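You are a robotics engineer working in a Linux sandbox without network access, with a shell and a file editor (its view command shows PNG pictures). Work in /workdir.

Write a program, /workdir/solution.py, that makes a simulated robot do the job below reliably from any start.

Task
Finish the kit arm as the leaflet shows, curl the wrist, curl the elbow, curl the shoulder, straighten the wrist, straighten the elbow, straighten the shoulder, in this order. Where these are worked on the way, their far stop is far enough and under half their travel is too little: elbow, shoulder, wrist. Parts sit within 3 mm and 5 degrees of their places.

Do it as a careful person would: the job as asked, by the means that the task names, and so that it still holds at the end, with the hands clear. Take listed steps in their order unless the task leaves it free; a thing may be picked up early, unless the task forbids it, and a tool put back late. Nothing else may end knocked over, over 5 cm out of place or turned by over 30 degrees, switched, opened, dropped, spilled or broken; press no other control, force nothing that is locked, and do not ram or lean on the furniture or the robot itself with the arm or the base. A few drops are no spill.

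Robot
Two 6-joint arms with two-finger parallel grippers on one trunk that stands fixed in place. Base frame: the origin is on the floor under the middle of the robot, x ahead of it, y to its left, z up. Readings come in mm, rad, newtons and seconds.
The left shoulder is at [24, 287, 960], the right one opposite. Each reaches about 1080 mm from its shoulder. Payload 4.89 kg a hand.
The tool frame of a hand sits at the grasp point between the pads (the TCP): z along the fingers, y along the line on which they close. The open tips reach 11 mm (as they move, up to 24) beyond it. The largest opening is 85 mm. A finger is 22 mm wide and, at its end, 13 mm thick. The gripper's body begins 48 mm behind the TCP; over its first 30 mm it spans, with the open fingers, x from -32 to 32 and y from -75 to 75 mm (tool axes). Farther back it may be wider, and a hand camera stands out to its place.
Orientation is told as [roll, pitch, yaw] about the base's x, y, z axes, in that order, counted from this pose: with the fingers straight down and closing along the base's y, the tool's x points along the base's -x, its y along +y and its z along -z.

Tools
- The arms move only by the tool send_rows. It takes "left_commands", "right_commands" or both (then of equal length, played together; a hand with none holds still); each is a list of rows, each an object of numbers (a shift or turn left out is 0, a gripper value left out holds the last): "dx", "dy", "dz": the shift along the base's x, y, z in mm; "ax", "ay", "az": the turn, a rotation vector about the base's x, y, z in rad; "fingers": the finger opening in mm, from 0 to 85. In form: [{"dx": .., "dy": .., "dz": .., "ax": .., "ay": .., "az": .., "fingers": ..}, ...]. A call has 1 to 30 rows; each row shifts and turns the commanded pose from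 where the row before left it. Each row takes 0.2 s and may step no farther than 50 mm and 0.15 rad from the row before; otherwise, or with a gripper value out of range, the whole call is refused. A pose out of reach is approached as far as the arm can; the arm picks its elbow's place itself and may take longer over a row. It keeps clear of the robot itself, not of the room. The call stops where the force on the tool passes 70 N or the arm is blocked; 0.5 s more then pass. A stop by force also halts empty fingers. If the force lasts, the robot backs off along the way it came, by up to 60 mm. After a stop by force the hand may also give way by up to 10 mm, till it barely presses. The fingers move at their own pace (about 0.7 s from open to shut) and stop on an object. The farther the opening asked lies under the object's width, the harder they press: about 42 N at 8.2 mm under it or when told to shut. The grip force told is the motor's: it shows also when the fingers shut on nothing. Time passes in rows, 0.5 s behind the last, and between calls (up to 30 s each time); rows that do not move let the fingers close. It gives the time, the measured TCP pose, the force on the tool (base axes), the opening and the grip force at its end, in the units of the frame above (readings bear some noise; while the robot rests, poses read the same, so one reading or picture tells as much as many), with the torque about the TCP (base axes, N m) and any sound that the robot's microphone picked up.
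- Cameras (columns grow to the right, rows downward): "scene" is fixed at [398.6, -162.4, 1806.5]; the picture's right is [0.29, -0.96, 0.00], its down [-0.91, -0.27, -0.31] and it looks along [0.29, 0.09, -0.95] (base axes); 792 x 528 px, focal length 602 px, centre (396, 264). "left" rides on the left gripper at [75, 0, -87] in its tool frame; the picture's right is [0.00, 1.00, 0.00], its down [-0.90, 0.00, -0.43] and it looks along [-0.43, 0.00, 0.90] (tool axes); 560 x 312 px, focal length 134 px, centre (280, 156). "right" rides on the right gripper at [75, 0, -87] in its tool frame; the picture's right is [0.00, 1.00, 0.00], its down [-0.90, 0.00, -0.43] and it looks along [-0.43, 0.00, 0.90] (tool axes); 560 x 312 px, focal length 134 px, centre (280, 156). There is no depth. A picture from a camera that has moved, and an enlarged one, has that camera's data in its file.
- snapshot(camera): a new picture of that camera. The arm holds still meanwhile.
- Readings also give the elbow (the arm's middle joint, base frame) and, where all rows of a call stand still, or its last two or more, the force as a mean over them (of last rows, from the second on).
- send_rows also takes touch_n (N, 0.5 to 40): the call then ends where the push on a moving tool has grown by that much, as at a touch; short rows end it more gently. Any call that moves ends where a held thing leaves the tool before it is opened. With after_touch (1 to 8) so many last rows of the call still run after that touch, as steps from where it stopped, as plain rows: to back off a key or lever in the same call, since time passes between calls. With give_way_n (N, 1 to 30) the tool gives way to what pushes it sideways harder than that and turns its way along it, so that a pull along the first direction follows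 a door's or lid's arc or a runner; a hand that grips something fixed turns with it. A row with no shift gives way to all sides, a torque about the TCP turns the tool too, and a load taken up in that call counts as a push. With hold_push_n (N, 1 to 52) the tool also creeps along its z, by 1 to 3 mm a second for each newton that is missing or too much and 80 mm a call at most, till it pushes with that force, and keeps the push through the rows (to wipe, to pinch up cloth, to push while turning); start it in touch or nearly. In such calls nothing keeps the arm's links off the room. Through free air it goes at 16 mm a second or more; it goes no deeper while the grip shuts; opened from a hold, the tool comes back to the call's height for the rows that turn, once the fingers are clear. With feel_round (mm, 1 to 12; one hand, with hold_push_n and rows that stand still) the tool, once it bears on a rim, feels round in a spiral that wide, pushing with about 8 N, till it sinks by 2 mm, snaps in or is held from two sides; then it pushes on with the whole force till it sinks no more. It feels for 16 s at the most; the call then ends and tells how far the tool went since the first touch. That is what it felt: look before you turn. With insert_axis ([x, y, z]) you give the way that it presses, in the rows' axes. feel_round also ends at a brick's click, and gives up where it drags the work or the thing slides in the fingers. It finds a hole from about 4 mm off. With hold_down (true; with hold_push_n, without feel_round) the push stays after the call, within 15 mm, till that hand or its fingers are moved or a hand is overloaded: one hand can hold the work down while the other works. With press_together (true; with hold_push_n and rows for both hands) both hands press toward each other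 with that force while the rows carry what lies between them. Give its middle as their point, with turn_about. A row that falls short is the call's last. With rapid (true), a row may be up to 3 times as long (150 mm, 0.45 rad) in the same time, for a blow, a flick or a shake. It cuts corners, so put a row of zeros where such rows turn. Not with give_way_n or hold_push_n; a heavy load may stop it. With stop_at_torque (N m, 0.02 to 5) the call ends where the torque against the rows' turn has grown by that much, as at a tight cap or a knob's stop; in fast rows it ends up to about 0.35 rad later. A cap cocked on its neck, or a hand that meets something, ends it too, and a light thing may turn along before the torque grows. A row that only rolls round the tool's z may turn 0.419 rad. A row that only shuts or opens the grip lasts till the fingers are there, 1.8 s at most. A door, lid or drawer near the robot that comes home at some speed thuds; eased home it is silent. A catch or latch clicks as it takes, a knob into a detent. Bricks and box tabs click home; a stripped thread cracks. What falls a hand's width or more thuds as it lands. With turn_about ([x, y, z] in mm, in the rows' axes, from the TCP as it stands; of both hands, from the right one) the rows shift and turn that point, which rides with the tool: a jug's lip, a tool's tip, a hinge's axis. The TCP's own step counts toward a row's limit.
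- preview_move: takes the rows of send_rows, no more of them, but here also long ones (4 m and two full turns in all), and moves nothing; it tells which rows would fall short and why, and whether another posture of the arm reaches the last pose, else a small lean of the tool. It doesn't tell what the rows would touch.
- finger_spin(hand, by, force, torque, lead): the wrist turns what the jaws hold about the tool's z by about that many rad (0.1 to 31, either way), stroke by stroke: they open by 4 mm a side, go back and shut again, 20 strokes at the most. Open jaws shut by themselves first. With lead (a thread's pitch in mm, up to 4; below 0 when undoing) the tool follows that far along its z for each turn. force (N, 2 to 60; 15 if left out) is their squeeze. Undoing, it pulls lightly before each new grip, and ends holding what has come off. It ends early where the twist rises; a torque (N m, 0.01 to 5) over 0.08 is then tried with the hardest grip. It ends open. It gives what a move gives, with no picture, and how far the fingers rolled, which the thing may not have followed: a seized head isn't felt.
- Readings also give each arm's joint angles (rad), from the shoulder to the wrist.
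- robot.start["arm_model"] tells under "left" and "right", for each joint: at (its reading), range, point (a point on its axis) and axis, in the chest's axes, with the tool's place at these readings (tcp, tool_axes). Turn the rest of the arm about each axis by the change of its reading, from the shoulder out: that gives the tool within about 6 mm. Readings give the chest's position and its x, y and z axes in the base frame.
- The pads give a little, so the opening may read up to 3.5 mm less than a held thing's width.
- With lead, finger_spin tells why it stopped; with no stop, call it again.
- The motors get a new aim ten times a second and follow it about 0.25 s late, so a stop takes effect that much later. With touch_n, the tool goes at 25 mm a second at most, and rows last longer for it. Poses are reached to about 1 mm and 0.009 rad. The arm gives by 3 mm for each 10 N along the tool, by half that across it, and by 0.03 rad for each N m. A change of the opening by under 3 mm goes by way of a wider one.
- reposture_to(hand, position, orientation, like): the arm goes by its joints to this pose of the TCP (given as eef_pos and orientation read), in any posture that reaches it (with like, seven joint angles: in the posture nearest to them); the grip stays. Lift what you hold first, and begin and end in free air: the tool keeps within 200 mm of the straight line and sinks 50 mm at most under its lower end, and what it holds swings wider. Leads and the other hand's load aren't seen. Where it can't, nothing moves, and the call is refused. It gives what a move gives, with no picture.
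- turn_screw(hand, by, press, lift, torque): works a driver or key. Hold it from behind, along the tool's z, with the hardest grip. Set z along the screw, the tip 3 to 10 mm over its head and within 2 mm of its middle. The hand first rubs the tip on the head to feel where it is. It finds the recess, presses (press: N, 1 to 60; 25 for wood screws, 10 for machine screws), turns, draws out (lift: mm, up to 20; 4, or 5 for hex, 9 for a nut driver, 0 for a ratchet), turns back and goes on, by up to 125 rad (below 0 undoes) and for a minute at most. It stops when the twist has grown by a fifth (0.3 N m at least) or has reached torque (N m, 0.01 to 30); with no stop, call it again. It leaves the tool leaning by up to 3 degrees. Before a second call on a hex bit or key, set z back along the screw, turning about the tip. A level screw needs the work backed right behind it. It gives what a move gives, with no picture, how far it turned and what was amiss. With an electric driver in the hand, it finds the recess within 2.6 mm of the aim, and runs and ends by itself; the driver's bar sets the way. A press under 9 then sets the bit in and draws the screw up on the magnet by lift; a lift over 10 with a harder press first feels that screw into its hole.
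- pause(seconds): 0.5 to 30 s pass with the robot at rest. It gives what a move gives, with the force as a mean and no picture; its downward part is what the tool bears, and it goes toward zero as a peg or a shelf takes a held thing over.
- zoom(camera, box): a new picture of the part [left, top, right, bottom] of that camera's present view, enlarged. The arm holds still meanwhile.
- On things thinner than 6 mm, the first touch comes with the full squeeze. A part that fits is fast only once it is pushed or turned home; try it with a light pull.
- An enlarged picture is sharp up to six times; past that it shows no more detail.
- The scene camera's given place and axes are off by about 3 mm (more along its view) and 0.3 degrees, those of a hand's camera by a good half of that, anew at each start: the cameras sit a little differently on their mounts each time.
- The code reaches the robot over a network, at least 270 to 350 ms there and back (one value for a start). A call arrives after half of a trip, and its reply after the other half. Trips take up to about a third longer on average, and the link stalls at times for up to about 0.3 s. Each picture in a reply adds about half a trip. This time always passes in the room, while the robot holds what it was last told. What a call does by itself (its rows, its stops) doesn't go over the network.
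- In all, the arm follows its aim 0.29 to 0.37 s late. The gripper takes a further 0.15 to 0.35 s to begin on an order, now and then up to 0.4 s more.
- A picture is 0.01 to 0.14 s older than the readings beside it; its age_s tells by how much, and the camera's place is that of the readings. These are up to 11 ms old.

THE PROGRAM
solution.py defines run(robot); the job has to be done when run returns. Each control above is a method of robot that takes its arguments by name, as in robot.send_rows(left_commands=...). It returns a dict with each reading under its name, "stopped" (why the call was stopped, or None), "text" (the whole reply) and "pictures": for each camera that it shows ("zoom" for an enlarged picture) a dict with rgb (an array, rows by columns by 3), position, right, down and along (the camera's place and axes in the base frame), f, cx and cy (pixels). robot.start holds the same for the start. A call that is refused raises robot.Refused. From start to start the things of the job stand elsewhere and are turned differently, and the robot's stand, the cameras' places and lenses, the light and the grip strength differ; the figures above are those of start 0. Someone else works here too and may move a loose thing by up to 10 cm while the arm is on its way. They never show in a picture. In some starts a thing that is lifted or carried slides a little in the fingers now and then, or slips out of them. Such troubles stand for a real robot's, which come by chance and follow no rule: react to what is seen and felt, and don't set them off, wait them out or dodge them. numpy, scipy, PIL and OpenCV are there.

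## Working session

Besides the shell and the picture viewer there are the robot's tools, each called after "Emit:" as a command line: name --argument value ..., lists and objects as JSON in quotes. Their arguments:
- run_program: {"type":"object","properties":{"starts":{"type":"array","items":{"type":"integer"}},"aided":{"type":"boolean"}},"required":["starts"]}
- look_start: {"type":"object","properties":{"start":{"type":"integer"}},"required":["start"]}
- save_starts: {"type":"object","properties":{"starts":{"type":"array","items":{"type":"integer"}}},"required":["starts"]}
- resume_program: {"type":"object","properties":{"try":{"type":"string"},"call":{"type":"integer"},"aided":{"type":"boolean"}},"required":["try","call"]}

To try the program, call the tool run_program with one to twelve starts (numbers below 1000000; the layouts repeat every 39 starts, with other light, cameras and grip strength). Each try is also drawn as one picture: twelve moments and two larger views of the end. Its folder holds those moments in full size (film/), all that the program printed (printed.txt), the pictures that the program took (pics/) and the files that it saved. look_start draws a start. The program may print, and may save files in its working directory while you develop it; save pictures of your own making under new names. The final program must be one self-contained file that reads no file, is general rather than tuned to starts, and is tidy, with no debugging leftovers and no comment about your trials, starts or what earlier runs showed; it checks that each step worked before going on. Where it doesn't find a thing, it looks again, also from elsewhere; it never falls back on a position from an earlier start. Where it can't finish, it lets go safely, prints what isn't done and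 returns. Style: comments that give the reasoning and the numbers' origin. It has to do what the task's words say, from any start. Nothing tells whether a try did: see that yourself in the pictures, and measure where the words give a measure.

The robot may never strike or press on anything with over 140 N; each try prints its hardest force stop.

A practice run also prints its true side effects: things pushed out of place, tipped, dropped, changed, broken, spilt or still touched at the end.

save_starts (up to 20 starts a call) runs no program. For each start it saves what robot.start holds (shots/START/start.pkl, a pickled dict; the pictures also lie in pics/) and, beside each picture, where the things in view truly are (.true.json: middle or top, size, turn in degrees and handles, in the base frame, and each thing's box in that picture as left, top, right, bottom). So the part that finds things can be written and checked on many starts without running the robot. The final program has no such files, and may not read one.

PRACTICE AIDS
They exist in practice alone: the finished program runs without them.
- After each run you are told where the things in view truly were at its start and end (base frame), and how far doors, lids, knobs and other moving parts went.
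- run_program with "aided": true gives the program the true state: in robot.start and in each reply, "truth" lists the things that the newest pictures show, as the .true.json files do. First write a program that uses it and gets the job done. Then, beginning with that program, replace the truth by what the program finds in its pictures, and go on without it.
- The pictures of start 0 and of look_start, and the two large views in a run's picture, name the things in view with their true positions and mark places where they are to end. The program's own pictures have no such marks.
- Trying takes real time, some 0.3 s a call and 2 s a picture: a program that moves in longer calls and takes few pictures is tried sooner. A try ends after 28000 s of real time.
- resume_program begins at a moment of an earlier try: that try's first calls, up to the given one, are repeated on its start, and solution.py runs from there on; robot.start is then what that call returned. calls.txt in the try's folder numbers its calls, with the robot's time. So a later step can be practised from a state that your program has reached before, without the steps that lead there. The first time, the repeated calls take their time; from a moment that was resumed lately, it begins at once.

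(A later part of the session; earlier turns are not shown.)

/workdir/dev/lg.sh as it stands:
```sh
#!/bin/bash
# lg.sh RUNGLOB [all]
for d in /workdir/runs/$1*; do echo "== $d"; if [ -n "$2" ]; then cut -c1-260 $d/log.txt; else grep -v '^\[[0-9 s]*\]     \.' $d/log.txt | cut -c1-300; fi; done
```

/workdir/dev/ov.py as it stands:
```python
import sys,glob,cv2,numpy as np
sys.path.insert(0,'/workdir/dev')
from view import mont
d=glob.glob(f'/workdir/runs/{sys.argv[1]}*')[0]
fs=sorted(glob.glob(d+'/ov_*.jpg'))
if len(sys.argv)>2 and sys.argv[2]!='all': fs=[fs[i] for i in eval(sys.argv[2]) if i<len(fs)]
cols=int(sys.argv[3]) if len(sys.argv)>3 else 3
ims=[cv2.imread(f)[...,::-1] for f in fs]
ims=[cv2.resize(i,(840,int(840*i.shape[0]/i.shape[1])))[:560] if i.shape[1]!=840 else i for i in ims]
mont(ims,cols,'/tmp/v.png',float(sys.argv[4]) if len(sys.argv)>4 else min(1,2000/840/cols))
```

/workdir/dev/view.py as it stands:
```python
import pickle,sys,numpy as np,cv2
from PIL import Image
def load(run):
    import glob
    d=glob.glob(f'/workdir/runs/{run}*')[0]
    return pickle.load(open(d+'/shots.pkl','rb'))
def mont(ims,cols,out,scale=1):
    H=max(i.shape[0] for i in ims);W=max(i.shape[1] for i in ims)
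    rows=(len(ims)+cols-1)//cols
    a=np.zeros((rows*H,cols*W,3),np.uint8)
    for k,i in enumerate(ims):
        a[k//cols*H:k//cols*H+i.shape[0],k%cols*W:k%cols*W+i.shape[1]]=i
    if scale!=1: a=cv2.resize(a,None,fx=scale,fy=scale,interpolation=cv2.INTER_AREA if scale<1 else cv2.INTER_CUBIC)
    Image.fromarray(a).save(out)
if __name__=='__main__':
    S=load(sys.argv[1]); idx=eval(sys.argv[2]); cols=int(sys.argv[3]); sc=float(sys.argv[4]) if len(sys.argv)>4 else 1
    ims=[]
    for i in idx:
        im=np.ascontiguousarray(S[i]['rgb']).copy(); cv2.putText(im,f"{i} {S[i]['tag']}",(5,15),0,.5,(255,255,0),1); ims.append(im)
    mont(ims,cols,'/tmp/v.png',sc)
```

Emit:
run_program --starts '[156,159,163,166,167,168,170,171,172,174]' --aided true

```text
start 156: the program ran to its end; ended at 1193 s after 508 calls; force stops 0; side effects: none; picture: runs/022_start156/film.png
truly, at the start (base frame, mm): green battery pack middle [650.0, -1.0, 751.0], turned -94.0 degrees; black servo board middle [730.0, 170.0, 751.0], turned -177.0 degrees; red receiver stick middle [682.0, -90.0, 750.0], turned 164.0 degrees; purple claw servo middle [633.0, -192.0, 758.0], turned 113.0 degrees; white claw middle [710.0, 16.0, 768.0], turned -79.0 degrees; wrist middle [808.0, -50.0, 997.0], turned to 0.0 degrees (shut 0.0, open 50.0); elbow middle [808.0, -50.0, 948.0], turned to 0.0 degrees (shut 0.0, open 80.0); shoulder middle [808.0, -50.0, 872.0], turned to 0.0 degrees (shut 0.0, open 30.0)
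truly, at the end (base frame, mm): green battery pack middle [848.0, 55.0, 757.0], turned -90.0 degrees; black servo board middle [773.0, 55.0, 763.0], turned -90.0 degrees; red receiver stick middle [773.0, 49.0, 774.0], turned -90.0 degrees; purple claw servo middle [808.0, -51.0, 1015.0], turned -90.0 degrees; white claw middle [808.0, -51.0, 1043.0], turned -90.0 degrees; wrist middle [808.0, -50.0, 997.0], turned to 0.9 degrees (shut 0.0, open 50.0); elbow middle [808.0, -50.0, 948.0], turned to 0.1 degrees (shut 0.0, open 80.0); shoulder middle [808.0, -50.0, 872.0], turned to 0.0 degrees (shut 0.0, open 30.0)
truly, parts that move: wrist turns from 0 (shut) to 50 (open) degrees: 0 at the start, 0 to 50 on the way, 0.9 at the end; elbow turns from 0 (shut) to 80 (open) degrees: 0 at the start, 0 to 80 on the way, 0.1 at the end; shoulder turns from 0 (shut) to 30 (open) degrees: 0 at the start, 0 to 30 on the way, 0 at the end
the right hand was stopped: test drop
the right hand was stopped: test drop
there is no way to grip the receiver
the right hand was stopped: test drop
done

start 159: the program ran to its end; ended at 588 s after 266 calls; force stops 0; side effects: none; picture: runs/022_start159/film.png
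truly, at the start (base frame, mm): green battery pack middle [521.0, 86.0, 751.0], turned 161.0 degrees; black servo board middle [619.0, 150.0, 751.0], turned -140.0 degrees; red receiver stick middle [687.0, 288.0, 750.0], turned 43.0 degrees; purple claw servo middle [538.0, 154.0, 758.0], turned 96.0 degrees; white claw middle [542.0, -42.0, 769.0], turned 175.0 degrees; wrist middle [677.0, 30.0, 997.0], turned to 0.0 degrees (shut 0.0, open 50.0); elbow middle [677.0, 30.0, 948.0], turned to 0.0 degrees (shut 0.0, open 80.0); shoulder middle [677.0, 30.0, 872.0], turned to 0.0 degrees (shut 0.0, open 30.0)
truly, at the end (base frame, mm): green battery pack middle [780.0, 76.0, 757.0], turned -135.0 degrees; black servo board middle [727.0, 129.0, 763.0], turned -135.0 degrees; red receiver stick middle [723.0, 125.0, 774.0], turned 45.0 degrees; purple claw servo middle [676.0, 28.0, 1015.0], turned 45.0 degrees; white claw middle [675.0, 28.0, 1043.0], turned -135.0 degrees; wrist middle [676.0, 28.0, 997.0], turned to 1.0 degrees (shut 0.0, open 50.0); elbow middle [677.0, 29.0, 948.0], turned to 0.1 degrees (shut 0.0, open 80.0); shoulder middle [677.0, 29.0, 872.0], turned to 0.4 degrees (shut 0.0, open 30.0)
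truly, parts that move: wrist turns from 0 (shut) to 50 (open) degrees: 0 at the start, 0 to 50 on the way, 1 at the end; elbow turns from 0 (shut) to 80 (open) degrees: 0 at the start, 0 to 80 on the way, 0.1 at the end; shoulder turns from 0 (shut) to 30 (open) degrees: 0 at the start, 0 to 30 on the way, 0.4 at the end
the left hand was stopped: test drop
done

start 163: the program ran to its end; ended at 650 s after 297 calls; force stops 0; side effects: none; picture: runs/022_start163/film.png
truly, at the start (base frame, mm): green battery pack middle [653.0, 132.0, 751.0], turned -140.0 degrees; black servo board middle [713.0, 68.0, 751.0], turned 52.0 degrees; red receiver stick middle [521.0, -110.0, 750.0], turned -66.0 degrees; purple claw servo middle [495.0, -38.0, 758.0], turned 68.0 degrees; white claw middle [577.0, -72.0, 768.0], turned 22.0 degrees; wrist middle [748.0, -41.0, 997.0], turned to 0.0 degrees (shut 0.0, open 50.0); elbow middle [748.0, -41.0, 948.0], turned to 0.0 degrees (shut 0.0, open 80.0); shoulder middle [748.0, -41.0, 872.0], turned to 0.0 degrees (shut 0.0, open 30.0)
truly, at the end (base frame, mm): green battery pack middle [851.0, 5.0, 757.0], turned 45.0 degrees; black servo board middle [798.0, 58.0, 763.0], turned -135.0 degrees; red receiver stick middle [794.0, 54.0, 775.0], turned -135.0 degrees; purple claw servo middle [748.0, -41.0, 1015.0], turned 46.0 degrees; white claw middle [748.0, -41.0, 1043.0], turned 45.0 degrees; wrist middle [748.0, -41.0, 997.0], turned to -0.0 degrees (shut 0.0, open 50.0); elbow middle [748.0, -41.0, 948.0], turned to -0.0 degrees (shut 0.0, open 80.0); shoulder middle [748.0, -41.0, 872.0], turned to -0.0 degrees (shut 0.0, open 30.0)
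truly, parts that move: wrist turns from 0 (shut) to 50 (open) degrees: 0 at the start, 0 to 50 on the way, -0 at the end; elbow turns from 0 (shut) to 80 (open) degrees: 0 at the start, 0 to 80 on the way, -0 at the end; shoulder turns from 0 (shut) to 30 (open) degrees: 0 at the start, 0 to 30 on the way, -0 at the end
the left hand was stopped: stopped in row 9 (left hand): the force on the tool changed by as much as was asked; the commanded pose now lies on the row's line, as far along as the tool got
done

start 166: the program ran to its end; ended at 1540 s after 560 calls; force stops 0; side effects: none; picture: runs/022_start166/film.png
truly, at the start (base frame, mm): green battery pack middle [388.0, 43.0, 751.0], turned -108.0 degrees; black servo board middle [356.0, 197.0, 751.0], turned 15.0 degrees; red receiver stick middle [355.0, -109.0, 750.0], turned 175.0 degrees; purple claw servo middle [535.0, -87.0, 759.0], turned -14.0 degrees; white claw middle [405.0, -152.0, 768.0], turned -142.0 degrees; wrist middle [508.0, 50.0, 997.0], turned to 0.0 degrees (shut 0.0, open 50.0); elbow middle [508.0, 50.0, 948.0], turned to 0.0 degrees (shut 0.0, open 80.0); shoulder middle [508.0, 50.0, 872.0], turned to 0.0 degrees (shut 0.0, open 30.0)
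truly, at the end (base frame, mm): green battery pack middle [604.0, 151.0, 755.0], turned 91.0 degrees; black servo board middle [356.0, 197.0, 751.0], turned 15.0 degrees; red receiver stick middle [355.0, -109.0, 750.0], turned 175.0 degrees; purple claw servo middle [535.0, -87.0, 759.0], turned -14.0 degrees; white claw middle [405.0, -152.0, 768.0], turned -142.0 degrees; wrist middle [508.0, 50.0, 997.0], turned to 0.0 degrees (shut 0.0, open 50.0); elbow middle [508.0, 50.0, 948.0], turned to 0.0 degrees (shut 0.0, open 80.0); shoulder middle [508.0, 50.0, 872.0], turned to 0.0 degrees (shut 0.0, open 30.0)
truly, parts that move: wrist turns from 0 (shut) to 50 (open) degrees: 0 at the start, 0 to 0 on the way, 0 at the end; elbow turns from 0 (shut) to 80 (open) degrees: 0 at the start, 0 to 0 on the way, 0 at the end; shoulder turns from 0 (shut) to 30 (open) degrees: 0 at the start, 0 to 0 on the way, 0 at the end
the left hand was stopped: stopped in row 1 (left hand): the held thing left the tool; the commanded pose is now the measured one
the left hand was stopped: stopped in row 1 (left hand): the held thing left the tool; the commanded pose is now the measured one
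the battery is not to be seen
the battery is not to be seen
the battery is not to be seen
the battery is not to be seen
the battery is not to be seen
stopped: the kit could not be finished
not done: fit the battery, fit the servo board, fit the receiver, fit the claw servo, fit the claw, curl the wrist, curl the elbow, curl the shoulder, straighten the wrist, straighten the elbow, straighten the shoulder

start 167: the program ran to its end; ended at 975 s after 403 calls; force stops 0; side effects: none; picture: runs/022_start167/film.png
truly, at the start (base frame, mm): green battery pack middle [719.0, 67.0, 751.0], turned -67.0 degrees; black servo board middle [974.0, 105.0, 751.0], turned -5.0 degrees; red receiver stick middle [668.0, -184.0, 751.0], turned 12.0 degrees; purple claw servo middle [616.0, -51.0, 758.0], turned 151.0 degrees; white claw middle [669.0, -18.0, 768.0], turned 176.0 degrees; wrist middle [819.0, -41.0, 997.0], turned to 0.0 degrees (shut 0.0, open 50.0); elbow middle [819.0, -41.0, 948.0], turned to 0.0 degrees (shut 0.0, open 80.0); shoulder middle [819.0, -41.0, 872.0], turned to 0.0 degrees (shut 0.0, open 30.0)
truly, at the end (base frame, mm): green battery pack middle [922.0, 5.0, 757.0], turned -135.0 degrees; black servo board middle [869.0, 58.0, 763.0], turned -135.0 degrees; red receiver stick middle [864.0, 54.0, 774.0], turned -135.0 degrees; purple claw servo middle [818.0, -42.0, 1015.0], turned 45.0 degrees; white claw middle [818.0, -42.0, 1043.0], turned -135.0 degrees; wrist middle [819.0, -41.0, 997.0], turned to 1.1 degrees (shut 0.0, open 50.0); elbow middle [819.0, -41.0, 948.0], turned to 0.1 degrees (shut 0.0, open 80.0); shoulder middle [819.0, -41.0, 872.0], turned to 0.0 degrees (shut 0.0, open 30.0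)
truly, parts that move: wrist turns from 0 (shut) to 50 (open) degrees: 0 at the start, 0 to 50 on the way, 1.1 at the end; elbow turns from 0 (shut) to 80 (open) degrees: 0 at the start, 0 to 80 on the way, 0.1 at the end; shoulder turns from 0 (shut) to 30 (open) degrees: 0 at the start, 0 to 30 on the way, 0 at the end
the left hand was stopped: test drop
the right hand was stopped: test drop
the claw is no longer where it was
done

start 168: the program ran to its end; ended at 936 s after 388 calls; force stops 0; side effects: none; picture: runs/022_start168/film.png
truly, at the start (base frame, mm): green battery pack middle [517.0, 83.0, 751.0], turned -150.0 degrees; black servo board middle [508.0, 194.0, 751.0], turned 120.0 degrees; red receiver stick middle [483.0, -47.0, 750.0], turned 65.0 degrees; purple claw servo middle [619.0, -159.0, 759.0], turned 32.0 degrees; white claw middle [534.0, -43.0, 768.0], turned -27.0 degrees; wrist middle [658.0, 0.0, 997.0], turned to 0.0 degrees (shut 0.0, open 50.0); elbow middle [658.0, 0.0, 948.0], turned to 0.0 degrees (shut 0.0, open 80.0); shoulder middle [658.0, 0.0, 872.0], turned to 0.0 degrees (shut 0.0, open 30.0)
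truly, at the end (base frame, mm): green battery pack middle [699.0, 106.0, 757.0], turned 90.0 degrees; black servo board middle [623.0, 105.0, 763.0], turned -90.0 degrees; red receiver stick middle [623.0, 99.0, 775.0], turned 90.0 degrees; purple claw servo middle [658.0, -1.0, 1015.0], turned -90.0 degrees; white claw middle [658.0, -1.0, 1043.0], turned 90.0 degrees; wrist middle [658.0, 0.0, 997.0], turned to 1.0 degrees (shut 0.0, open 50.0); elbow middle [658.0, 0.0, 948.0], turned to 0.1 degrees (shut 0.0, open 80.0); shoulder middle [658.0, 0.0, 872.0], turned to 0.0 degrees (shut 0.0, open 30.0)
truly, parts that move: wrist turns from 0 (shut) to 50 (open) degrees: 0 at the start, 0 to 50 on the way, 1 at the end; elbow turns from 0 (shut) to 80 (open) degrees: 0 at the start, 0 to 80 on the way, 0.1 at the end; shoulder turns from 0 (shut) to 30 (open) degrees: 0 at the start, 0 to 30 on the way, 0 at the end
the battery did not come up
the left hand was stopped: test drop
the servo board is no longer where it was
the right hand was stopped: test drop
done

start 170: the program ran to its end; ended at 677 s after 287 calls; force stops 0; side effects: none; picture: runs/022_start170/film.png
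truly, at the start (base frame, mm): green battery pack middle [488.0, 137.0, 751.0], turned 109.0 degrees; black servo board middle [584.0, 246.0, 751.0], turned -93.0 degrees; red receiver stick middle [737.0, 258.0, 750.0], turned -121.0 degrees; purple claw servo middle [390.0, 10.0, 758.0], turned -19.0 degrees; white claw middle [431.0, 60.0, 768.0], turned 30.0 degrees; wrist middle [642.0, 65.0, 997.0], turned to 0.0 degrees (shut 0.0, open 50.0); elbow middle [642.0, 65.0, 948.0], turned to 0.0 degrees (shut 0.0, open 80.0); shoulder middle [642.0, 65.0, 872.0], turned to 0.0 degrees (shut 0.0, open 30.0)
truly, at the end (base frame, mm): green battery pack middle [745.0, 111.0, 757.0], turned -135.0 degrees; black servo board middle [692.0, 164.0, 763.0], turned -135.0 degrees; red receiver stick middle [688.0, 160.0, 774.0], turned -134.0 degrees; purple claw servo middle [642.0, 64.0, 1015.0], turned 45.0 degrees; white claw middle [641.0, 64.0, 1043.0], turned 45.0 degrees; wrist middle [642.0, 65.0, 997.0], turned to 0.9 degrees (shut 0.0, open 50.0); elbow middle [642.0, 65.0, 948.0], turned to 0.1 degrees (shut 0.0, open 80.0); shoulder middle [642.0, 65.0, 872.0], turned to 0.0 degrees (shut 0.0, open 30.0)
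truly, parts that move: wrist turns from 0 (shut) to 50 (open) degrees: 0 at the start, 0 to 50 on the way, 0.9 at the end; elbow turns from 0 (shut) to 80 (open) degrees: 0 at the start, 0 to 80 on the way, 0.1 at the end; shoulder turns from 0 (shut) to 30 (open) degrees: 0 at the start, 0 to 30 on the way, 0 at the end
the left hand was stopped: test drop
done

start 171: the program ran to its end; ended at 1124 s after 419 calls; force stops 0; side effects: none; picture: runs/022_start171/film.png
truly, at the start (base frame, mm): green battery pack middle [580.0, -48.0, 751.0], turned 165.0 degrees; black servo board middle [594.0, 179.0, 751.0], turned -3.0 degrees; red receiver stick middle [656.0, 157.0, 750.0], turned -90.0 degrees; purple claw servo middle [608.0, -252.0, 758.0], turned 97.0 degrees; white claw middle [558.0, -119.0, 768.0], turned -62.0 degrees; wrist middle [708.0, -50.0, 997.0], turned to 0.0 degrees (shut 0.0, open 50.0); elbow middle [708.0, -50.0, 948.0], turned to 0.0 degrees (shut 0.0, open 80.0); shoulder middle [708.0, -50.0, 872.0], turned to 0.0 degrees (shut 0.0, open 30.0); flanged rod bearing middle [613.0, 241.0, 760.0], turned -90.0 degrees; black bump stop middle [553.0, 241.0, 750.0], turned -90.0 degrees; flanged rod bearing middle [613.0, 303.0, 760.0], turned -90.0 degrees; black bump stop middle [553.0, 303.0, 750.0], turned -90.0 degrees; red thumb nut middle [673.0, 241.0, 748.0], turned 90.0 degrees; red thumb nut middle [673.0, 303.0, 748.0], turned 90.0 degrees; blue micro servo middle [733.0, 241.0, 758.0], turned -90.0 degrees; flanged rod bearing middle [613.0, 365.0, 760.0], turned -90.0 degrees
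truly, at the end (base frame, mm): green battery pack middle [748.0, 55.0, 757.0], turned 90.0 degrees; black servo board middle [673.0, 55.0, 763.0], turned -90.0 degrees; red receiver stick middle [670.0, 218.0, 750.0], turned 169.0 degrees; purple claw servo middle [608.0, -252.0, 758.0], turned 97.0 degrees; white claw middle [558.0, -119.0, 768.0], turned -62.0 degrees; wrist middle [708.0, -50.0, 997.0], turned to 0.0 degrees (shut 0.0, open 50.0); elbow middle [708.0, -50.0, 948.0], turned to 0.0 degrees (shut 0.0, open 80.0); shoulder middle [708.0, -50.0, 872.0], turned to 0.0 degrees (shut 0.0, open 30.0)
truly, parts that move: wrist turns from 0 (shut) to 50 (open) degrees: 0 at the start, 0 to 0 on the way, 0 at the end; elbow turns from 0 (shut) to 80 (open) degrees: 0 at the start, 0 to 0 on the way, 0 at the end; shoulder turns from 0 (shut) to 30 (open) degrees: 0 at the start, 0 to 0 on the way, 0 at the end
the left hand was stopped: test drop
the left hand was stopped: test drop
the servo board did not come up
the right hand was stopped: test drop
the right hand was stopped: stopped in row 2 (right hand): the force on the tool changed by as much as was asked; the commanded pose now lies on the row's line, as far along as the tool got
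the right hand was stopped: stopped in row 2 (right hand): the force on the tool changed by as much as was asked; the commanded pose now lies on the row's line, as far along as the tool got
the right hand was stopped: stopped in row 2 (right hand): the force on the tool changed by as much as was asked; the commanded pose now lies on the row's line, as far along as the tool got
the right hand was stopped: stopped in row 3 (right hand): the force on the tool changed by as much as was asked; the commanded pose now lies on the row's line, as far along as the tool got
the right hand was stopped: stopped in row 5 (right hand): the force on the tool changed by as much as was asked; the commanded pose now lies on the row's line, as far along as the tool got
the right hand was stopped: stopped in row 5 (right hand): the force on the tool changed by as much as was asked; the commanded pose now lies on the row's line, as far along as the tool got
the right hand was stopped: stopped in row 5 (right hand): the force on the tool changed by as much as was asked; the commanded pose now lies on the row's line, as far along as the tool got
the right hand was stopped: stopped in row 5 (right hand): the force on the tool changed by as much as was asked; the commanded pose now lies on the row's line, as far along as the tool got
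the right hand was stopped: stopped in row 5 (right hand): the force on the tool changed by as much as was asked; the commanded pose now lies on the row's line, as far along as the tool got
stopped: the kit could not be finished
not done: fit the receiver, fit the claw servo, fit the claw, curl the wrist, curl the elbow, curl the shoulder, straighten the wrist, straighten the elbow, straighten the shoulder

start 172: the program ran to its end; ended at 881 s after 401 calls; force stops 0; side effects: none; picture: runs/022_start172/film.png
truly, at the start (base frame, mm): green battery pack middle [610.0, -59.0, 751.0], turned 16.0 degrees; black servo board middle [866.0, 200.0, 751.0], turned -95.0 degrees; red receiver stick middle [692.0, 8.0, 750.0], turned 99.0 degrees; purple claw servo middle [753.0, 18.0, 758.0], turned 36.0 degrees; white claw middle [781.0, 141.0, 768.0], turned 58.0 degrees; wrist middle [819.0, -41.0, 997.0], turned to 0.0 degrees (shut 0.0, open 50.0); elbow middle [819.0, -41.0, 948.0], turned to 0.0 degrees (shut 0.0, open 80.0); shoulder middle [819.0, -41.0, 872.0], turned to 0.0 degrees (shut 0.0, open 30.0)
truly, at the end (base frame, mm): green battery pack middle [922.0, 5.0, 757.0], turned -135.0 degrees; black servo board middle [868.0, 58.0, 763.0], turned -135.0 degrees; red receiver stick middle [864.0, 53.0, 774.0], turned 45.0 degrees; purple claw servo middle [816.0, -43.0, 1015.0], turned 45.0 degrees; white claw middle [816.0, -44.0, 1043.0], turned -135.0 degrees; wrist middle [817.0, -43.0, 997.0], turned to 0.8 degrees (shut 0.0, open 50.0); elbow middle [818.0, -42.0, 948.0], turned to 1.6 degrees (shut 0.0, open 80.0); shoulder middle [819.0, -41.0, 872.0], turned to 0.0 degrees (shut 0.0, open 30.0)
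truly, parts that move: wrist turns from 0 (shut) to 50 (open) degrees: 0 at the start, 0 to 50 on the way, 0.8 at the end; elbow turns from 0 (shut) to 80 (open) degrees: 0 at the start, 0 to 80 on the way, 1.6 at the end; shoulder turns from 0 (shut) to 30 (open) degrees: 0 at the start, 0 to 30 on the way, 0 at the end
the left hand was stopped: test drop
the left hand was stopped: test drop
done

start 174: the program ran to its end; ended at 3035 s after 810 calls; force stops 0; side effects: kit claw on the floor; picture: runs/022_start174/film.png
truly, at the start (base frame, mm): green battery pack middle [476.0, 26.0, 751.0], turned 17.0 degrees; black servo board middle [653.0, 167.0, 751.0], turned -129.0 degrees; red receiver stick middle [540.0, 124.0, 750.0], turned -32.0 degrees; purple claw servo middle [488.0, -104.0, 759.0], turned 0.0 degrees; white claw middle [393.0, -76.0, 768.0], turned -108.0 degrees; wrist middle [607.0, -41.0, 997.0], turned to 0.0 degrees (shut 0.0, open 50.0); elbow middle [607.0, -41.0, 948.0], turned to 0.0 degrees (shut 0.0, open 80.0); shoulder middle [607.0, -41.0, 872.0], turned to 0.0 degrees (shut 0.0, open 30.0); kit arm leaflet middle [740.0, -219.0, 875.0], turned -136.0 degrees
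truly, at the end (base frame, mm): green battery pack middle [709.0, 5.0, 757.0], turned -135.0 degrees; black servo board middle [656.0, 58.0, 763.0], turned -135.0 degrees; red receiver stick middle [652.0, 54.0, 775.0], turned -135.0 degrees; purple claw servo middle [606.0, -41.0, 1015.0], turned 45.0 degrees; white claw middle [326.0, 266.0, 9.0], turned -150.0 degrees; wrist middle [607.0, -41.0, 997.0], turned to 0.6 degrees (shut 0.0, open 50.0); elbow middle [607.0, -41.0, 948.0], turned to 0.0 degrees (shut 0.0, open 80.0); shoulder middle [607.0, -41.0, 872.0], turned to 0.0 degrees (shut 0.0, open 30.0)
truly, parts that move: wrist turns from 0 (shut) to 50 (open) degrees: 0 at the start, 0 to 0.6 on the way, 0.6 at the end; elbow turns from 0 (shut) to 80 (open) degrees: 0 at the start, 0 to 0 on the way, 0 at the end; shoulder turns from 0 (shut) to 30 (open) degrees: 0 at the start, 0 to 0 on the way, 0 at the end
the left hand was stopped: test drop
the left hand was stopped: test drop
the claw is not to be seen
the claw is not to be seen
the claw is not to be seen
the claw is not to be seen
the claw is not to be seen
stopped: the kit could not be finished
not done: fit the claw, curl the wrist, curl the elbow, curl the shoulder, straighten the wrist, straighten the elbow, straighten the shoulder
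```

```bash
cd /workdir; dev/lg.sh 022_start166 all | grep -B3 'PRINT the left' | cut -c1-170;  dev/lg.sh 022_start166 | grep -v 'free_hand\|locate' | cut -c1-230 | sed -n '9,200p' | grep -A22 -m1 'plan battery' | grep -v 'search' | tail -18; dev/lg.sh 022_start163 all | grep -B6 -A8 'PRINT the left' | grep -v search | cut -c1-150
```

```text
[29 72s]     . l 13 {'touch_n': 8}  [387.9, 43.1, 833.5] F [-0.5, 0.6, 0.4] T [0.0, 0.01, 0.01] gap 0.1 25.5  
[29 72s] pick_up battery ->  gap 0.1  cpu 0
[30 73s]     . l 25   [388.0, 43.3, 833.6] F [0.8, -0.6, 0.5] T [0.01, 0.03, -0.01] gap 0.1 25.2 stopped in row 1 (left hand): the held thing left the tool; the commanded
[30 73s] PRINT the left hand was stopped: stopped in row 1 (left hand): the held thing left the tool; the commanded pose is now the measured one
--
[77 201s] pick_up battery ->  gap 36.8  cpu 0
[78 207s]     . l 25   [546.4, 153.9, 834.7] F [-1.1, -0.8, 0.4] T [-0.01, 0.01, -0.01] gap 0.1 28.2  
[79 208s]     . l 6   [546.3, 153.8, 834.5] F [0.7, -0.3, -0.5] T [0.0, 0.0, -0.01] gap 0.1 28.4 stopped in row 1 (left hand): the held thing left the tool; the commanded
[79 208s] PRINT the left hand was stopped: stopped in row 1 (left hand): the held thing left the tool; the commanded pose is now the measured one
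[12 6s] plan battery ->  left w37/49 t[0, 0] h9.0/0  cpu 1
[21 49s] survey ->  kit 507.9 50.0 741.7 | -0.0 -0.0 0.1 true [508.0, 50.0, 827.0] cam [ 76.1   0.3 -88.9] share 0.71 ov9-14 cpu 7
[21 49s] plan battery ->  left w37/49 t[0, 0] h9.0/0  cpu 1
[23 58s] confirm battery ->  True err [0.1 0.2 0.4] yaw -0.0 tilt 0/0 share 0.64 ov15-15 cpu 1
[29 72s] pick_up battery ->  gap 0.1  cpu 0
[30 73s] PRINT the left hand was stopped: stopped in row 1 (left hand): the held thing left the tool; the commanded pose is now the measured one
[49 83s] changed_areas ->  [[522.0, 66.0], [351.0, 197.0], [415.0, 402.0], [354.0, 401.0], [416.0, 341.0], [354.0, 340.0], [359.0, -107.0], [594.0, 404.0], [537.0, 343.0], [474.0, 341.0], [475.0, 403.0], [534.0, 403.0], [595.0, 34
[53 109s] inspect battery ->  w -0.1 err [108.6  10.8   0.2] yaw -0.8 tilt 180/0 share 0.10 ov22-23 cpu 9
[137 293s]     . l 10  85.0 [642.6, 64.2, 1070.1] F [0.0, -0.8, 0.9] T [0.0, -0.01, -0.02] gap 85.0 0.0  
[139 293s] measure_arm ->  angles -0.1/0.2 1.7/0.1 52.2/0.4 share 0.71 ov35-36 cpu 2
[139 293s]   bend plan wrist left w30 to 0 z=[0.98 0.   0.17]
[140 300s]     . l 12  45.8 [697.5, 2.3, 982.4] F [-0.2, 0.2, -0.6] T [0.0, -0.02, 0.0] gap 46.5 0.1  
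[141 302s]     . l 10 {'touch_n': 5}  [716.7, -26.9, 986.2] F [-1.4, 1.3, -0.5] T [-0.04, -0.01, 0.01] gap 46.5 0.1 stopped in row 9 (left hand): the 
[141 302s] swing wrist -> FAIL Trouble("the left hand was stopped: stopped in row 9 (left hand): the force on the tool changed by as much as was asked
[141 302s] PRINT the left hand was stopped: stopped in row 9 (left hand): the force on the tool changed by as much as was asked; the commanded pose no
[142 306s]     . l 4 {'touch_n': 15}  [684.7, 17.0, 981.8] F [-0.5, 1.1, 0.0] T [0.01, -0.02, -0.03] gap 46.5 0.0  
[142 306s] free_hand ->    cpu 0
[143 309s]     . l 12  85.0 [624.5, 45.4, 1060.9] F [0.0, 0.3, 0.2] T [0.01, 0.01, -0.03] gap 85.4 0.0  
[145 309s] measure_arm ->  angles 0.1/0.2 0.4/0.1 0.7/0.9 share 0.70 ov37-38 cpu 2
[146 309s] check_seat claw left ->  True at 0.0 0.0 0.0 | 0.0 0.0 0.0 err [ 3.2 -1.4 -0.8] yaw 0.6 tilt 1/1 ev 0.69 share 0.69 ov39-39 cpu 0
[146 309s] check_parts ->  True  cpu 7
[146 309s]   bend plan wrist left w30 to 50 z=[0.98 0.   0.17]
[147 316s]     . l 9  45.8 [699.4, 5.0, 986.7] F [0.1, 0.6, -0.6] T [0.0, -0.01, 0.02] gap 46.4 0.1  
```

```bash
cd /workdir; python dev/ov.py 022_start163 "[34,35,36,37,38]" 3; dev/lg.sh 022_start163 | grep -v search | grep -B6 -m1 '52.2' | cut -c1-200;  dev/lg.sh 022_start166 | grep -v 'free_hand' | awk '/^\[79 /{p=1} p' | head -34 | cut -c1-175
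```

```text
[122 265s] measure_load claw ->  moved -0.2 -0.1 0.4 | 0.1 0.1 0.2 err [ 1.4  1.7 -1.1] yaw -0.4 tilt 0/0 angles 0.5/0.3 -0.1/0.4 0.2/0.0 kit 748.8 -40.0 741.2 | 0.0 -0.0 -44.3 share 0.53 ov30-30 cpu 
[129 277s] lower_in claw ->  True at 0.5 -0.5 0.1 | -0.0 -0.2 -0.1 catches 4  cpu 0
[132 280s] check_seat claw left ->  True at 0.0 0.0 0.0 | 0.0 0.0 0.0 err [ 0.8  1.4 -0.9] yaw 0.8 tilt 0/1 ev 0.41 share 0.49 ov31-31 cpu 1
[134 287s] check_seat battery left ->  True at -0.6 0.2 0.0 | -0.9 0.7 0.1 err [ 1.6 -0.1  0.2] yaw 0.3 tilt 1/0 ev 0.64 share 0.70 ov32-32 cpu 0
[135 287s] check_seat servo board left ->  True at 0.0 0.0 0.0 | 0.0 0.0 0.0 err [ 0.5 -0.3 -0.4] yaw 0.3 tilt 0/0 ev 0.72 share 0.76 ov33-33 cpu 0
[136 287s] check_seat receiver left ->  True at 0.0 0.0 0.0 | 0.0 0.0 0.0 err [ 0.4 -0.6 -1.6] yaw 0.3 tilt 0/1 ev 0.79 share 0.80 ov34-34 cpu 0
[139 293s] measure_arm ->  angles -0.1/0.2 1.7/0.1 52.2/0.4 share 0.71 ov35-36 cpu 2
[79 208s] PRINT the left hand was stopped: stopped in row 1 (left hand): the held thing left the tool; the commanded pose is now the measured one
[97 219s] changed_areas ->  [[522.0, 68.0], [351.0, 198.0], [415.0, 403.0], [416.0, 340.0], [354.0, 401.0], [355.0, 340.0], [359.0, -107.0], [594.0, 404.0], [537.0, 343.0], [4
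[97 219s]   search battery 2.9s [(0.86, 498, 71, 762, 0.0), (0.77, 534, 75, 775, 0.0), (0.58, 527, 83, 777, -0.0), (0.54, 526, 90, 759, 0.0)] true [604.0, 151.0, 755.0]
[97 219s]   search battery 2.9s [(0.72, 363, 210, 775, 0.0), (0.64, 354, 211, 773, -0.0), (0.6, 352, 215, 775, 0.0), (0.54, 353, 207, 751, -1.0)] true [604.0, 151.0, 755.0]
[97 219s]   search battery 3.2s [(0.7, 429, 427, 760, -0.0), (0.63, 439, 413, 763, 0.0), (0.56, 417, 391, 776, -0.0), (0.54, 420, 393, 776, 0.0)] true [604.0, 151.0, 755.0]
[97 219s]   search battery 3.1s [(0.71, 416, 320, 764, 0.1), (0.66, 434, 347, 776, -0.0), (0.63, 416, 330, 775, 0.0), (0.58, 431, 364, 760, 0.1)] true [604.0, 151.0, 755.0]
[97 219s]   search battery 2.9s [(0.61, 346, 401, 777, -0.0), (0.53, 349, 395, 776, 0.0), (0.53, 354, 399, 777, 0.0), (0.5, 369, 420, 752, -1.0)] true [604.0, 151.0, 755.0]
[97 219s]   search battery 2.7s [(0.67, 353, 333, 777, -0.0), (0.66, 356, 335, 776, 0.0), (0.63, 349, 330, 776, 0.0), (0.63, 335, 337, 752, -1.0)] true [604.0, 151.0, 755.0]
[97 219s]   search battery 2.4s [(0.49, 340, -107, 761, 0.0), (0.39, 341, -111, 751, -1.0), (0.36, 353, -100, 776, -0.0), (0.33, 342, -111, 752, -1.0)] true [604.0, 151.0, 755
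[97 219s]   search battery 2.5s [(0.51, 596, 399, 777, 0.0), (0.5, 569, 420, 759, -0.0), (0.5, 569, 420, 759, 0.0), (0.47, 618, 412, 753, -1.0)] true [604.0, 151.0, 755.0]
[97 219s]   search battery 2.8s [(0.67, 562, 319, 762, -0.0), (0.65, 530, 321, 751, -1.0), (0.64, 530, 321, 751, -1.0), (0.55, 532, 320, 759, 0.0)] true [604.0, 151.0, 755.0]
[97 219s]   search battery 2.6s [(0.75, 447, 343, 758, 0.0), (0.68, 499, 352, 762, -0.0), (0.68, 499, 352, 762, 0.0), (0.63, 497, 339, 759, -0.0)] true [604.0, 151.0, 755.0]
[97 219s]   search battery 2.9s [(0.67, 482, 427, 764, -0.0), (0.57, 499, 413, 762, 0.0), (0.56, 450, 384, 777, -0.0), (0.53, 453, 417, 760, 0.0)] true [604.0, 151.0, 755.0]
[97 219s]   search battery 2.7s [(0.49, 560, 414, 777, 0.0), (0.48, 559, 414, 776, 0.0), (0.44, 557, 428, 777, -0.0), (0.42, 558, 412, 762, -0.0)] true [604.0, 151.0, 755.0]
[97 219s]   search battery 2.5s [(0.59, 609, 360, 762, -0.0), (0.56, 582, 318, 759, 0.0), (0.55, 617, 319, 761, -0.0), (0.52, 611, 361, 765, -0.0)] true [604.0, 151.0, 755.0]
[101 244s] inspect battery ->  w -0.2 err [-110.4  -97.4   10.4] yaw -16.0 tilt 119/170 share 0.07 ov37-38 cpu 9
[105 262s] inspect battery ->  w -0.1 err [ -95.8 -102.8    5.2] yaw 89.1 tilt 90/170 share 0.35 ov39-40 cpu 9
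[109 278s] inspect battery ->  w -0.5 err [-181.3  166.7    8.6] yaw 30.3 tilt 90/170 share 0.10 ov41-42 cpu 11
[114 293s]   search battery 11.9s [(1.45, 603, 151, 756, -1.0), (1.43, 603, 151, 756, -1.0), (1.27, 606, 151, 760, 0.1), (0.77, 614, 153, 751, -1.0)] true [604.0, 151.0, 755.0
[118 304s] inspect battery ->  w 1.9 err [-0.3  0.2  0.9] yaw 0.3 tilt 170/170 share 0.25 ov43-44 cpu 11
[131 320s]   search battery 44.9s [(1.36, 603, 151, 755, -1.0), (1.35, 603, 151, 754, -1.0), (1.2, 600, 150, 761, -0.1), (1.11, 337, 291, 761, -0.0)] true [604.0, 151.0, 755.0
[135 350s] inspect battery ->  w 0.7 err [-269.5  151.1   -3.9] yaw 89.0 tilt 180/170 share 0.27 ov45-46 cpu 12
[139 369s] inspect battery ->  w -0.2 err [-269.1  156.8   -3.8] yaw 89.0 tilt 180/170 share 0.26 ov47-48 cpu 11
[152 384s]   search battery 33.2s [(1.49, 604, 151, 753, -1.0), (1.42, 604, 151, 753, -1.0), (1.15, 323, 319, 752, -1.0), (1.13, 326, 294, 775, 0.0)] true [604.0, 151.0, 755.0
[165 408s]   search battery 32.3s [(1.26, 447, -212, 779, -0.0), (1.16, 358, 318, 750, -1.0), (1.16, 445, -212, 778, -0.0), (1.16, 358, 318, 750, -1.0)] true [604.0, 151.0, 75
[169 435s] inspect battery ->  w -1.8 err [-148.5 -337.7   -3.6] yaw -0.9 tilt 180/170 share 0.34 ov49-50 cpu 11
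[173 454s] inspect battery ->  w 0.4 err [-267.3  152.2   -3.9] yaw 89.0 tilt 180/170 share 0.31 ov51-52 cpu 11
[173 454s] locate battery -> FAIL Trouble('the battery is not to be seen') err [-57.7   3.1  59. ] yaw -1.0 tilt 0/170 share 0.31 ov31-52 cpu 139
[173 454s] PRINT the battery is not to be seen
[189 467s] changed_areas ->  [[522.0, 68.0], [351.0, 197.0], [415.0, 403.0], [354.0, 401.0], [416.0, 341.0], [354.0, 340.0], [359.0, -107.0], [594.0, 404.0], [537.0, 343.0], [
[189 467s]   search battery 0.6s [(0.93, 499, 74, 761, -0.0), (0.75, 534, 75, 775, 0.0), (0.74, 522, 86, 777, 0.0), (0.59, 527, 83, 777, -0.0)] true [604.0, 151.0, 755.0]
[189 467s]   search battery 0.6s [(0.77, 365, 204, 775, 0.0), (0.61, 352, 215, 775, 0.0), (0.59, 353, 216, 775, 0.0), (0.53, 353, 207, 751, -1.0)] true [604.0, 151.0, 755.0]
[189 467s]   search battery 0.7s [(0.69, 429, 427, 760, -0.0), (0.62, 416, 391, 776, 0.0), (0.51, 416, 397, 776, 0.0), (0.47, 414, 413, 750, -1.0)] true [604.0, 151.0, 755.0]
[189 467s]   search battery 1.2s [(0.56, 337, 397, 751, -1.0), (0.53, 349, 395, 776, 0.0), (0.52, 368, 421, 753, -1.0), (0.52, 348, 395, 776, 0.0)] true [604.0, 151.0, 755.0]
```

View /tmp/v.png

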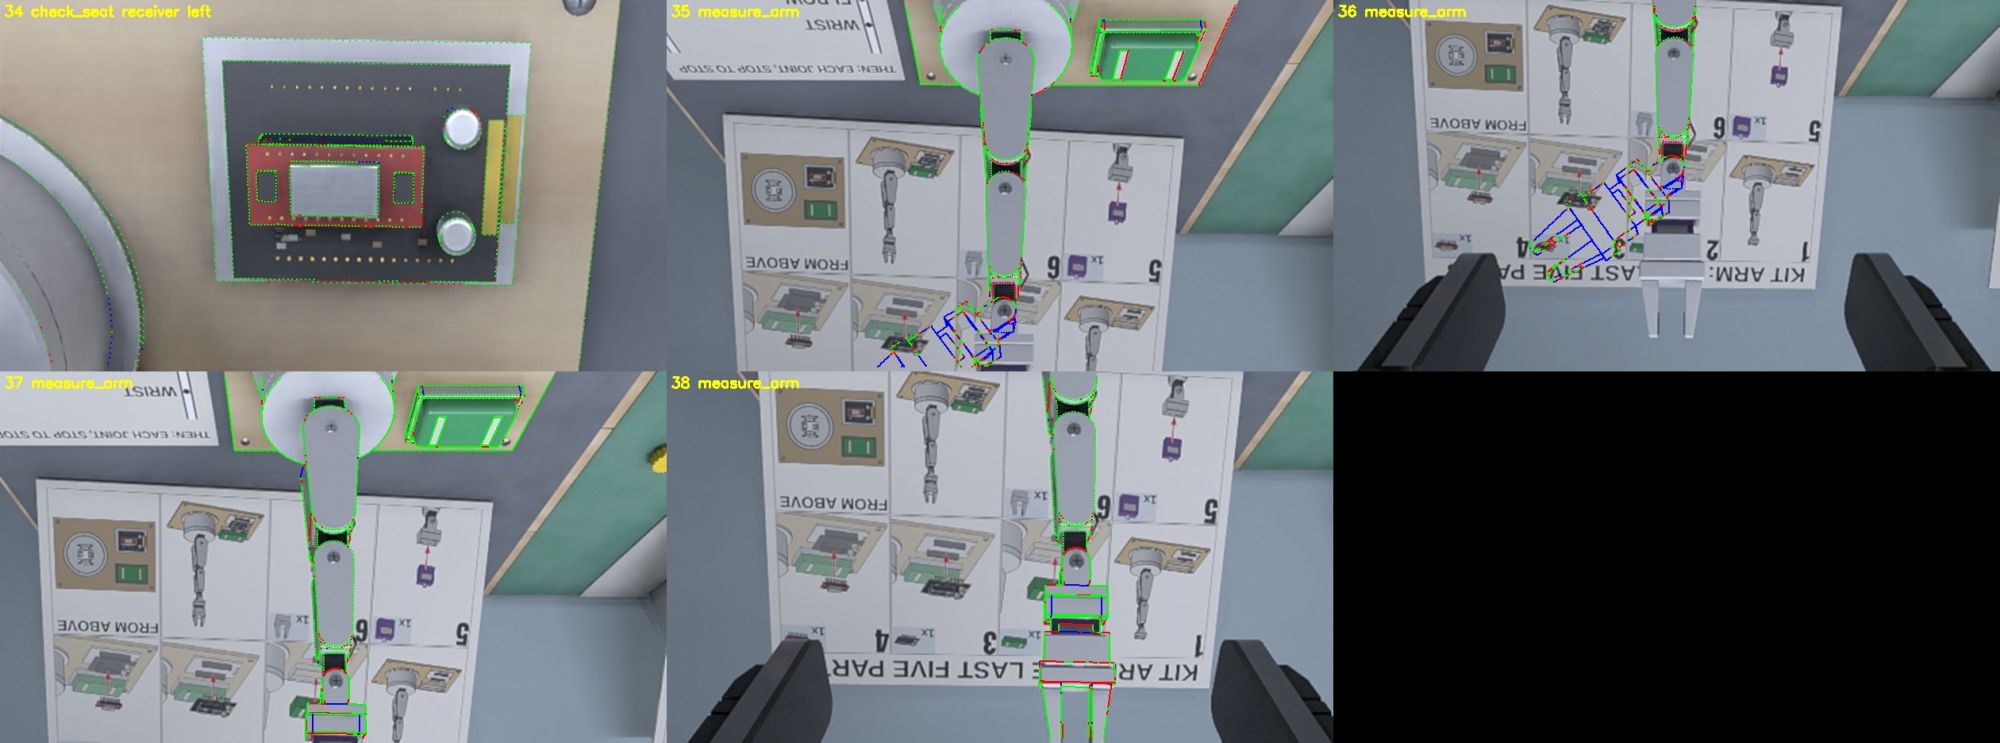

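```bash
cd /workdir; ls; ls src dev; wc -l src/*.py; ls runs | tail -30
```

```text
__pycache__
dev
log.txt
pics
runs
shots
solution.py
src
src_bak1
src_bak2
start0
dev:
base.py
build.sh
cf1.py
cf2.py
cf3.py
cf4.py
cs1.py
d1.py
d2.py
d3.py
d4.py
data.py
e1.py
e10.py
e2.py
e3.py
e4.py
e5.py
e6.py
e7.py
e8.py
e9.py
edit.py
g1.py
g2.py
g3.py
g4.py
g5.py
g6.py
g7.py
g8.py
g9.py
geo.py
ins0.py
ins1.py
ins2.py
ins3.py
ins4.py
ins5.py
ins6.py
ins7.py
ins8.py
ins9.py
kin.py
lg.sh
mc.py
ortho.py
ov.py
park.py
pp.py
s1.py
s2.py
s3.py
s4.py
sim.py
snap.py
tr.py
view.py
x1.py
y1.py
y2.py
y3.py
y4.py
y5.py
y6.py
y7.py
z1.py
z2.py
z3.py
z4.py
z5.py
z6.py
z7.py
z8.py

src:
a_frames.py
b_shapes.py
c2_scan.py
c_vision.py
d_arm.py
e_hand.py
f_plan.py
g_job.py
t1.py
t2.py
t3.py
t4.py
t5.py
t6.py
t_base.py
t_dev.py
t_drop.py
    78 src/a_frames.py
   185 src/b_shapes.py
   131 src/c2_scan.py
   181 src/c_vision.py
   101 src/d_arm.py
    89 src/e_hand.py
   253 src/f_plan.py
   735 src/g_job.py
    48 src/t1.py
    11 src/t2.py
    68 src/t3.py
    85 src/t4.py
    27 src/t5.py
    14 src/t6.py
    50 src/t_base.py
   141 src/t_dev.py
     1 src/t_drop.py
  2198 total
020_start80
020_start81
020_start85
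020_start86
020_start88
020_start90
020_start95
020_start97
021_start118
021_start119
021_start121
021_start122
021_start123
021_start125
021_start126
021_start128
021_start130
021_start133
021_start134
021_start136
022_start156
022_start159
022_start163
022_start166
022_start167
022_start168
022_start170
022_start171
022_start172
022_start174
```

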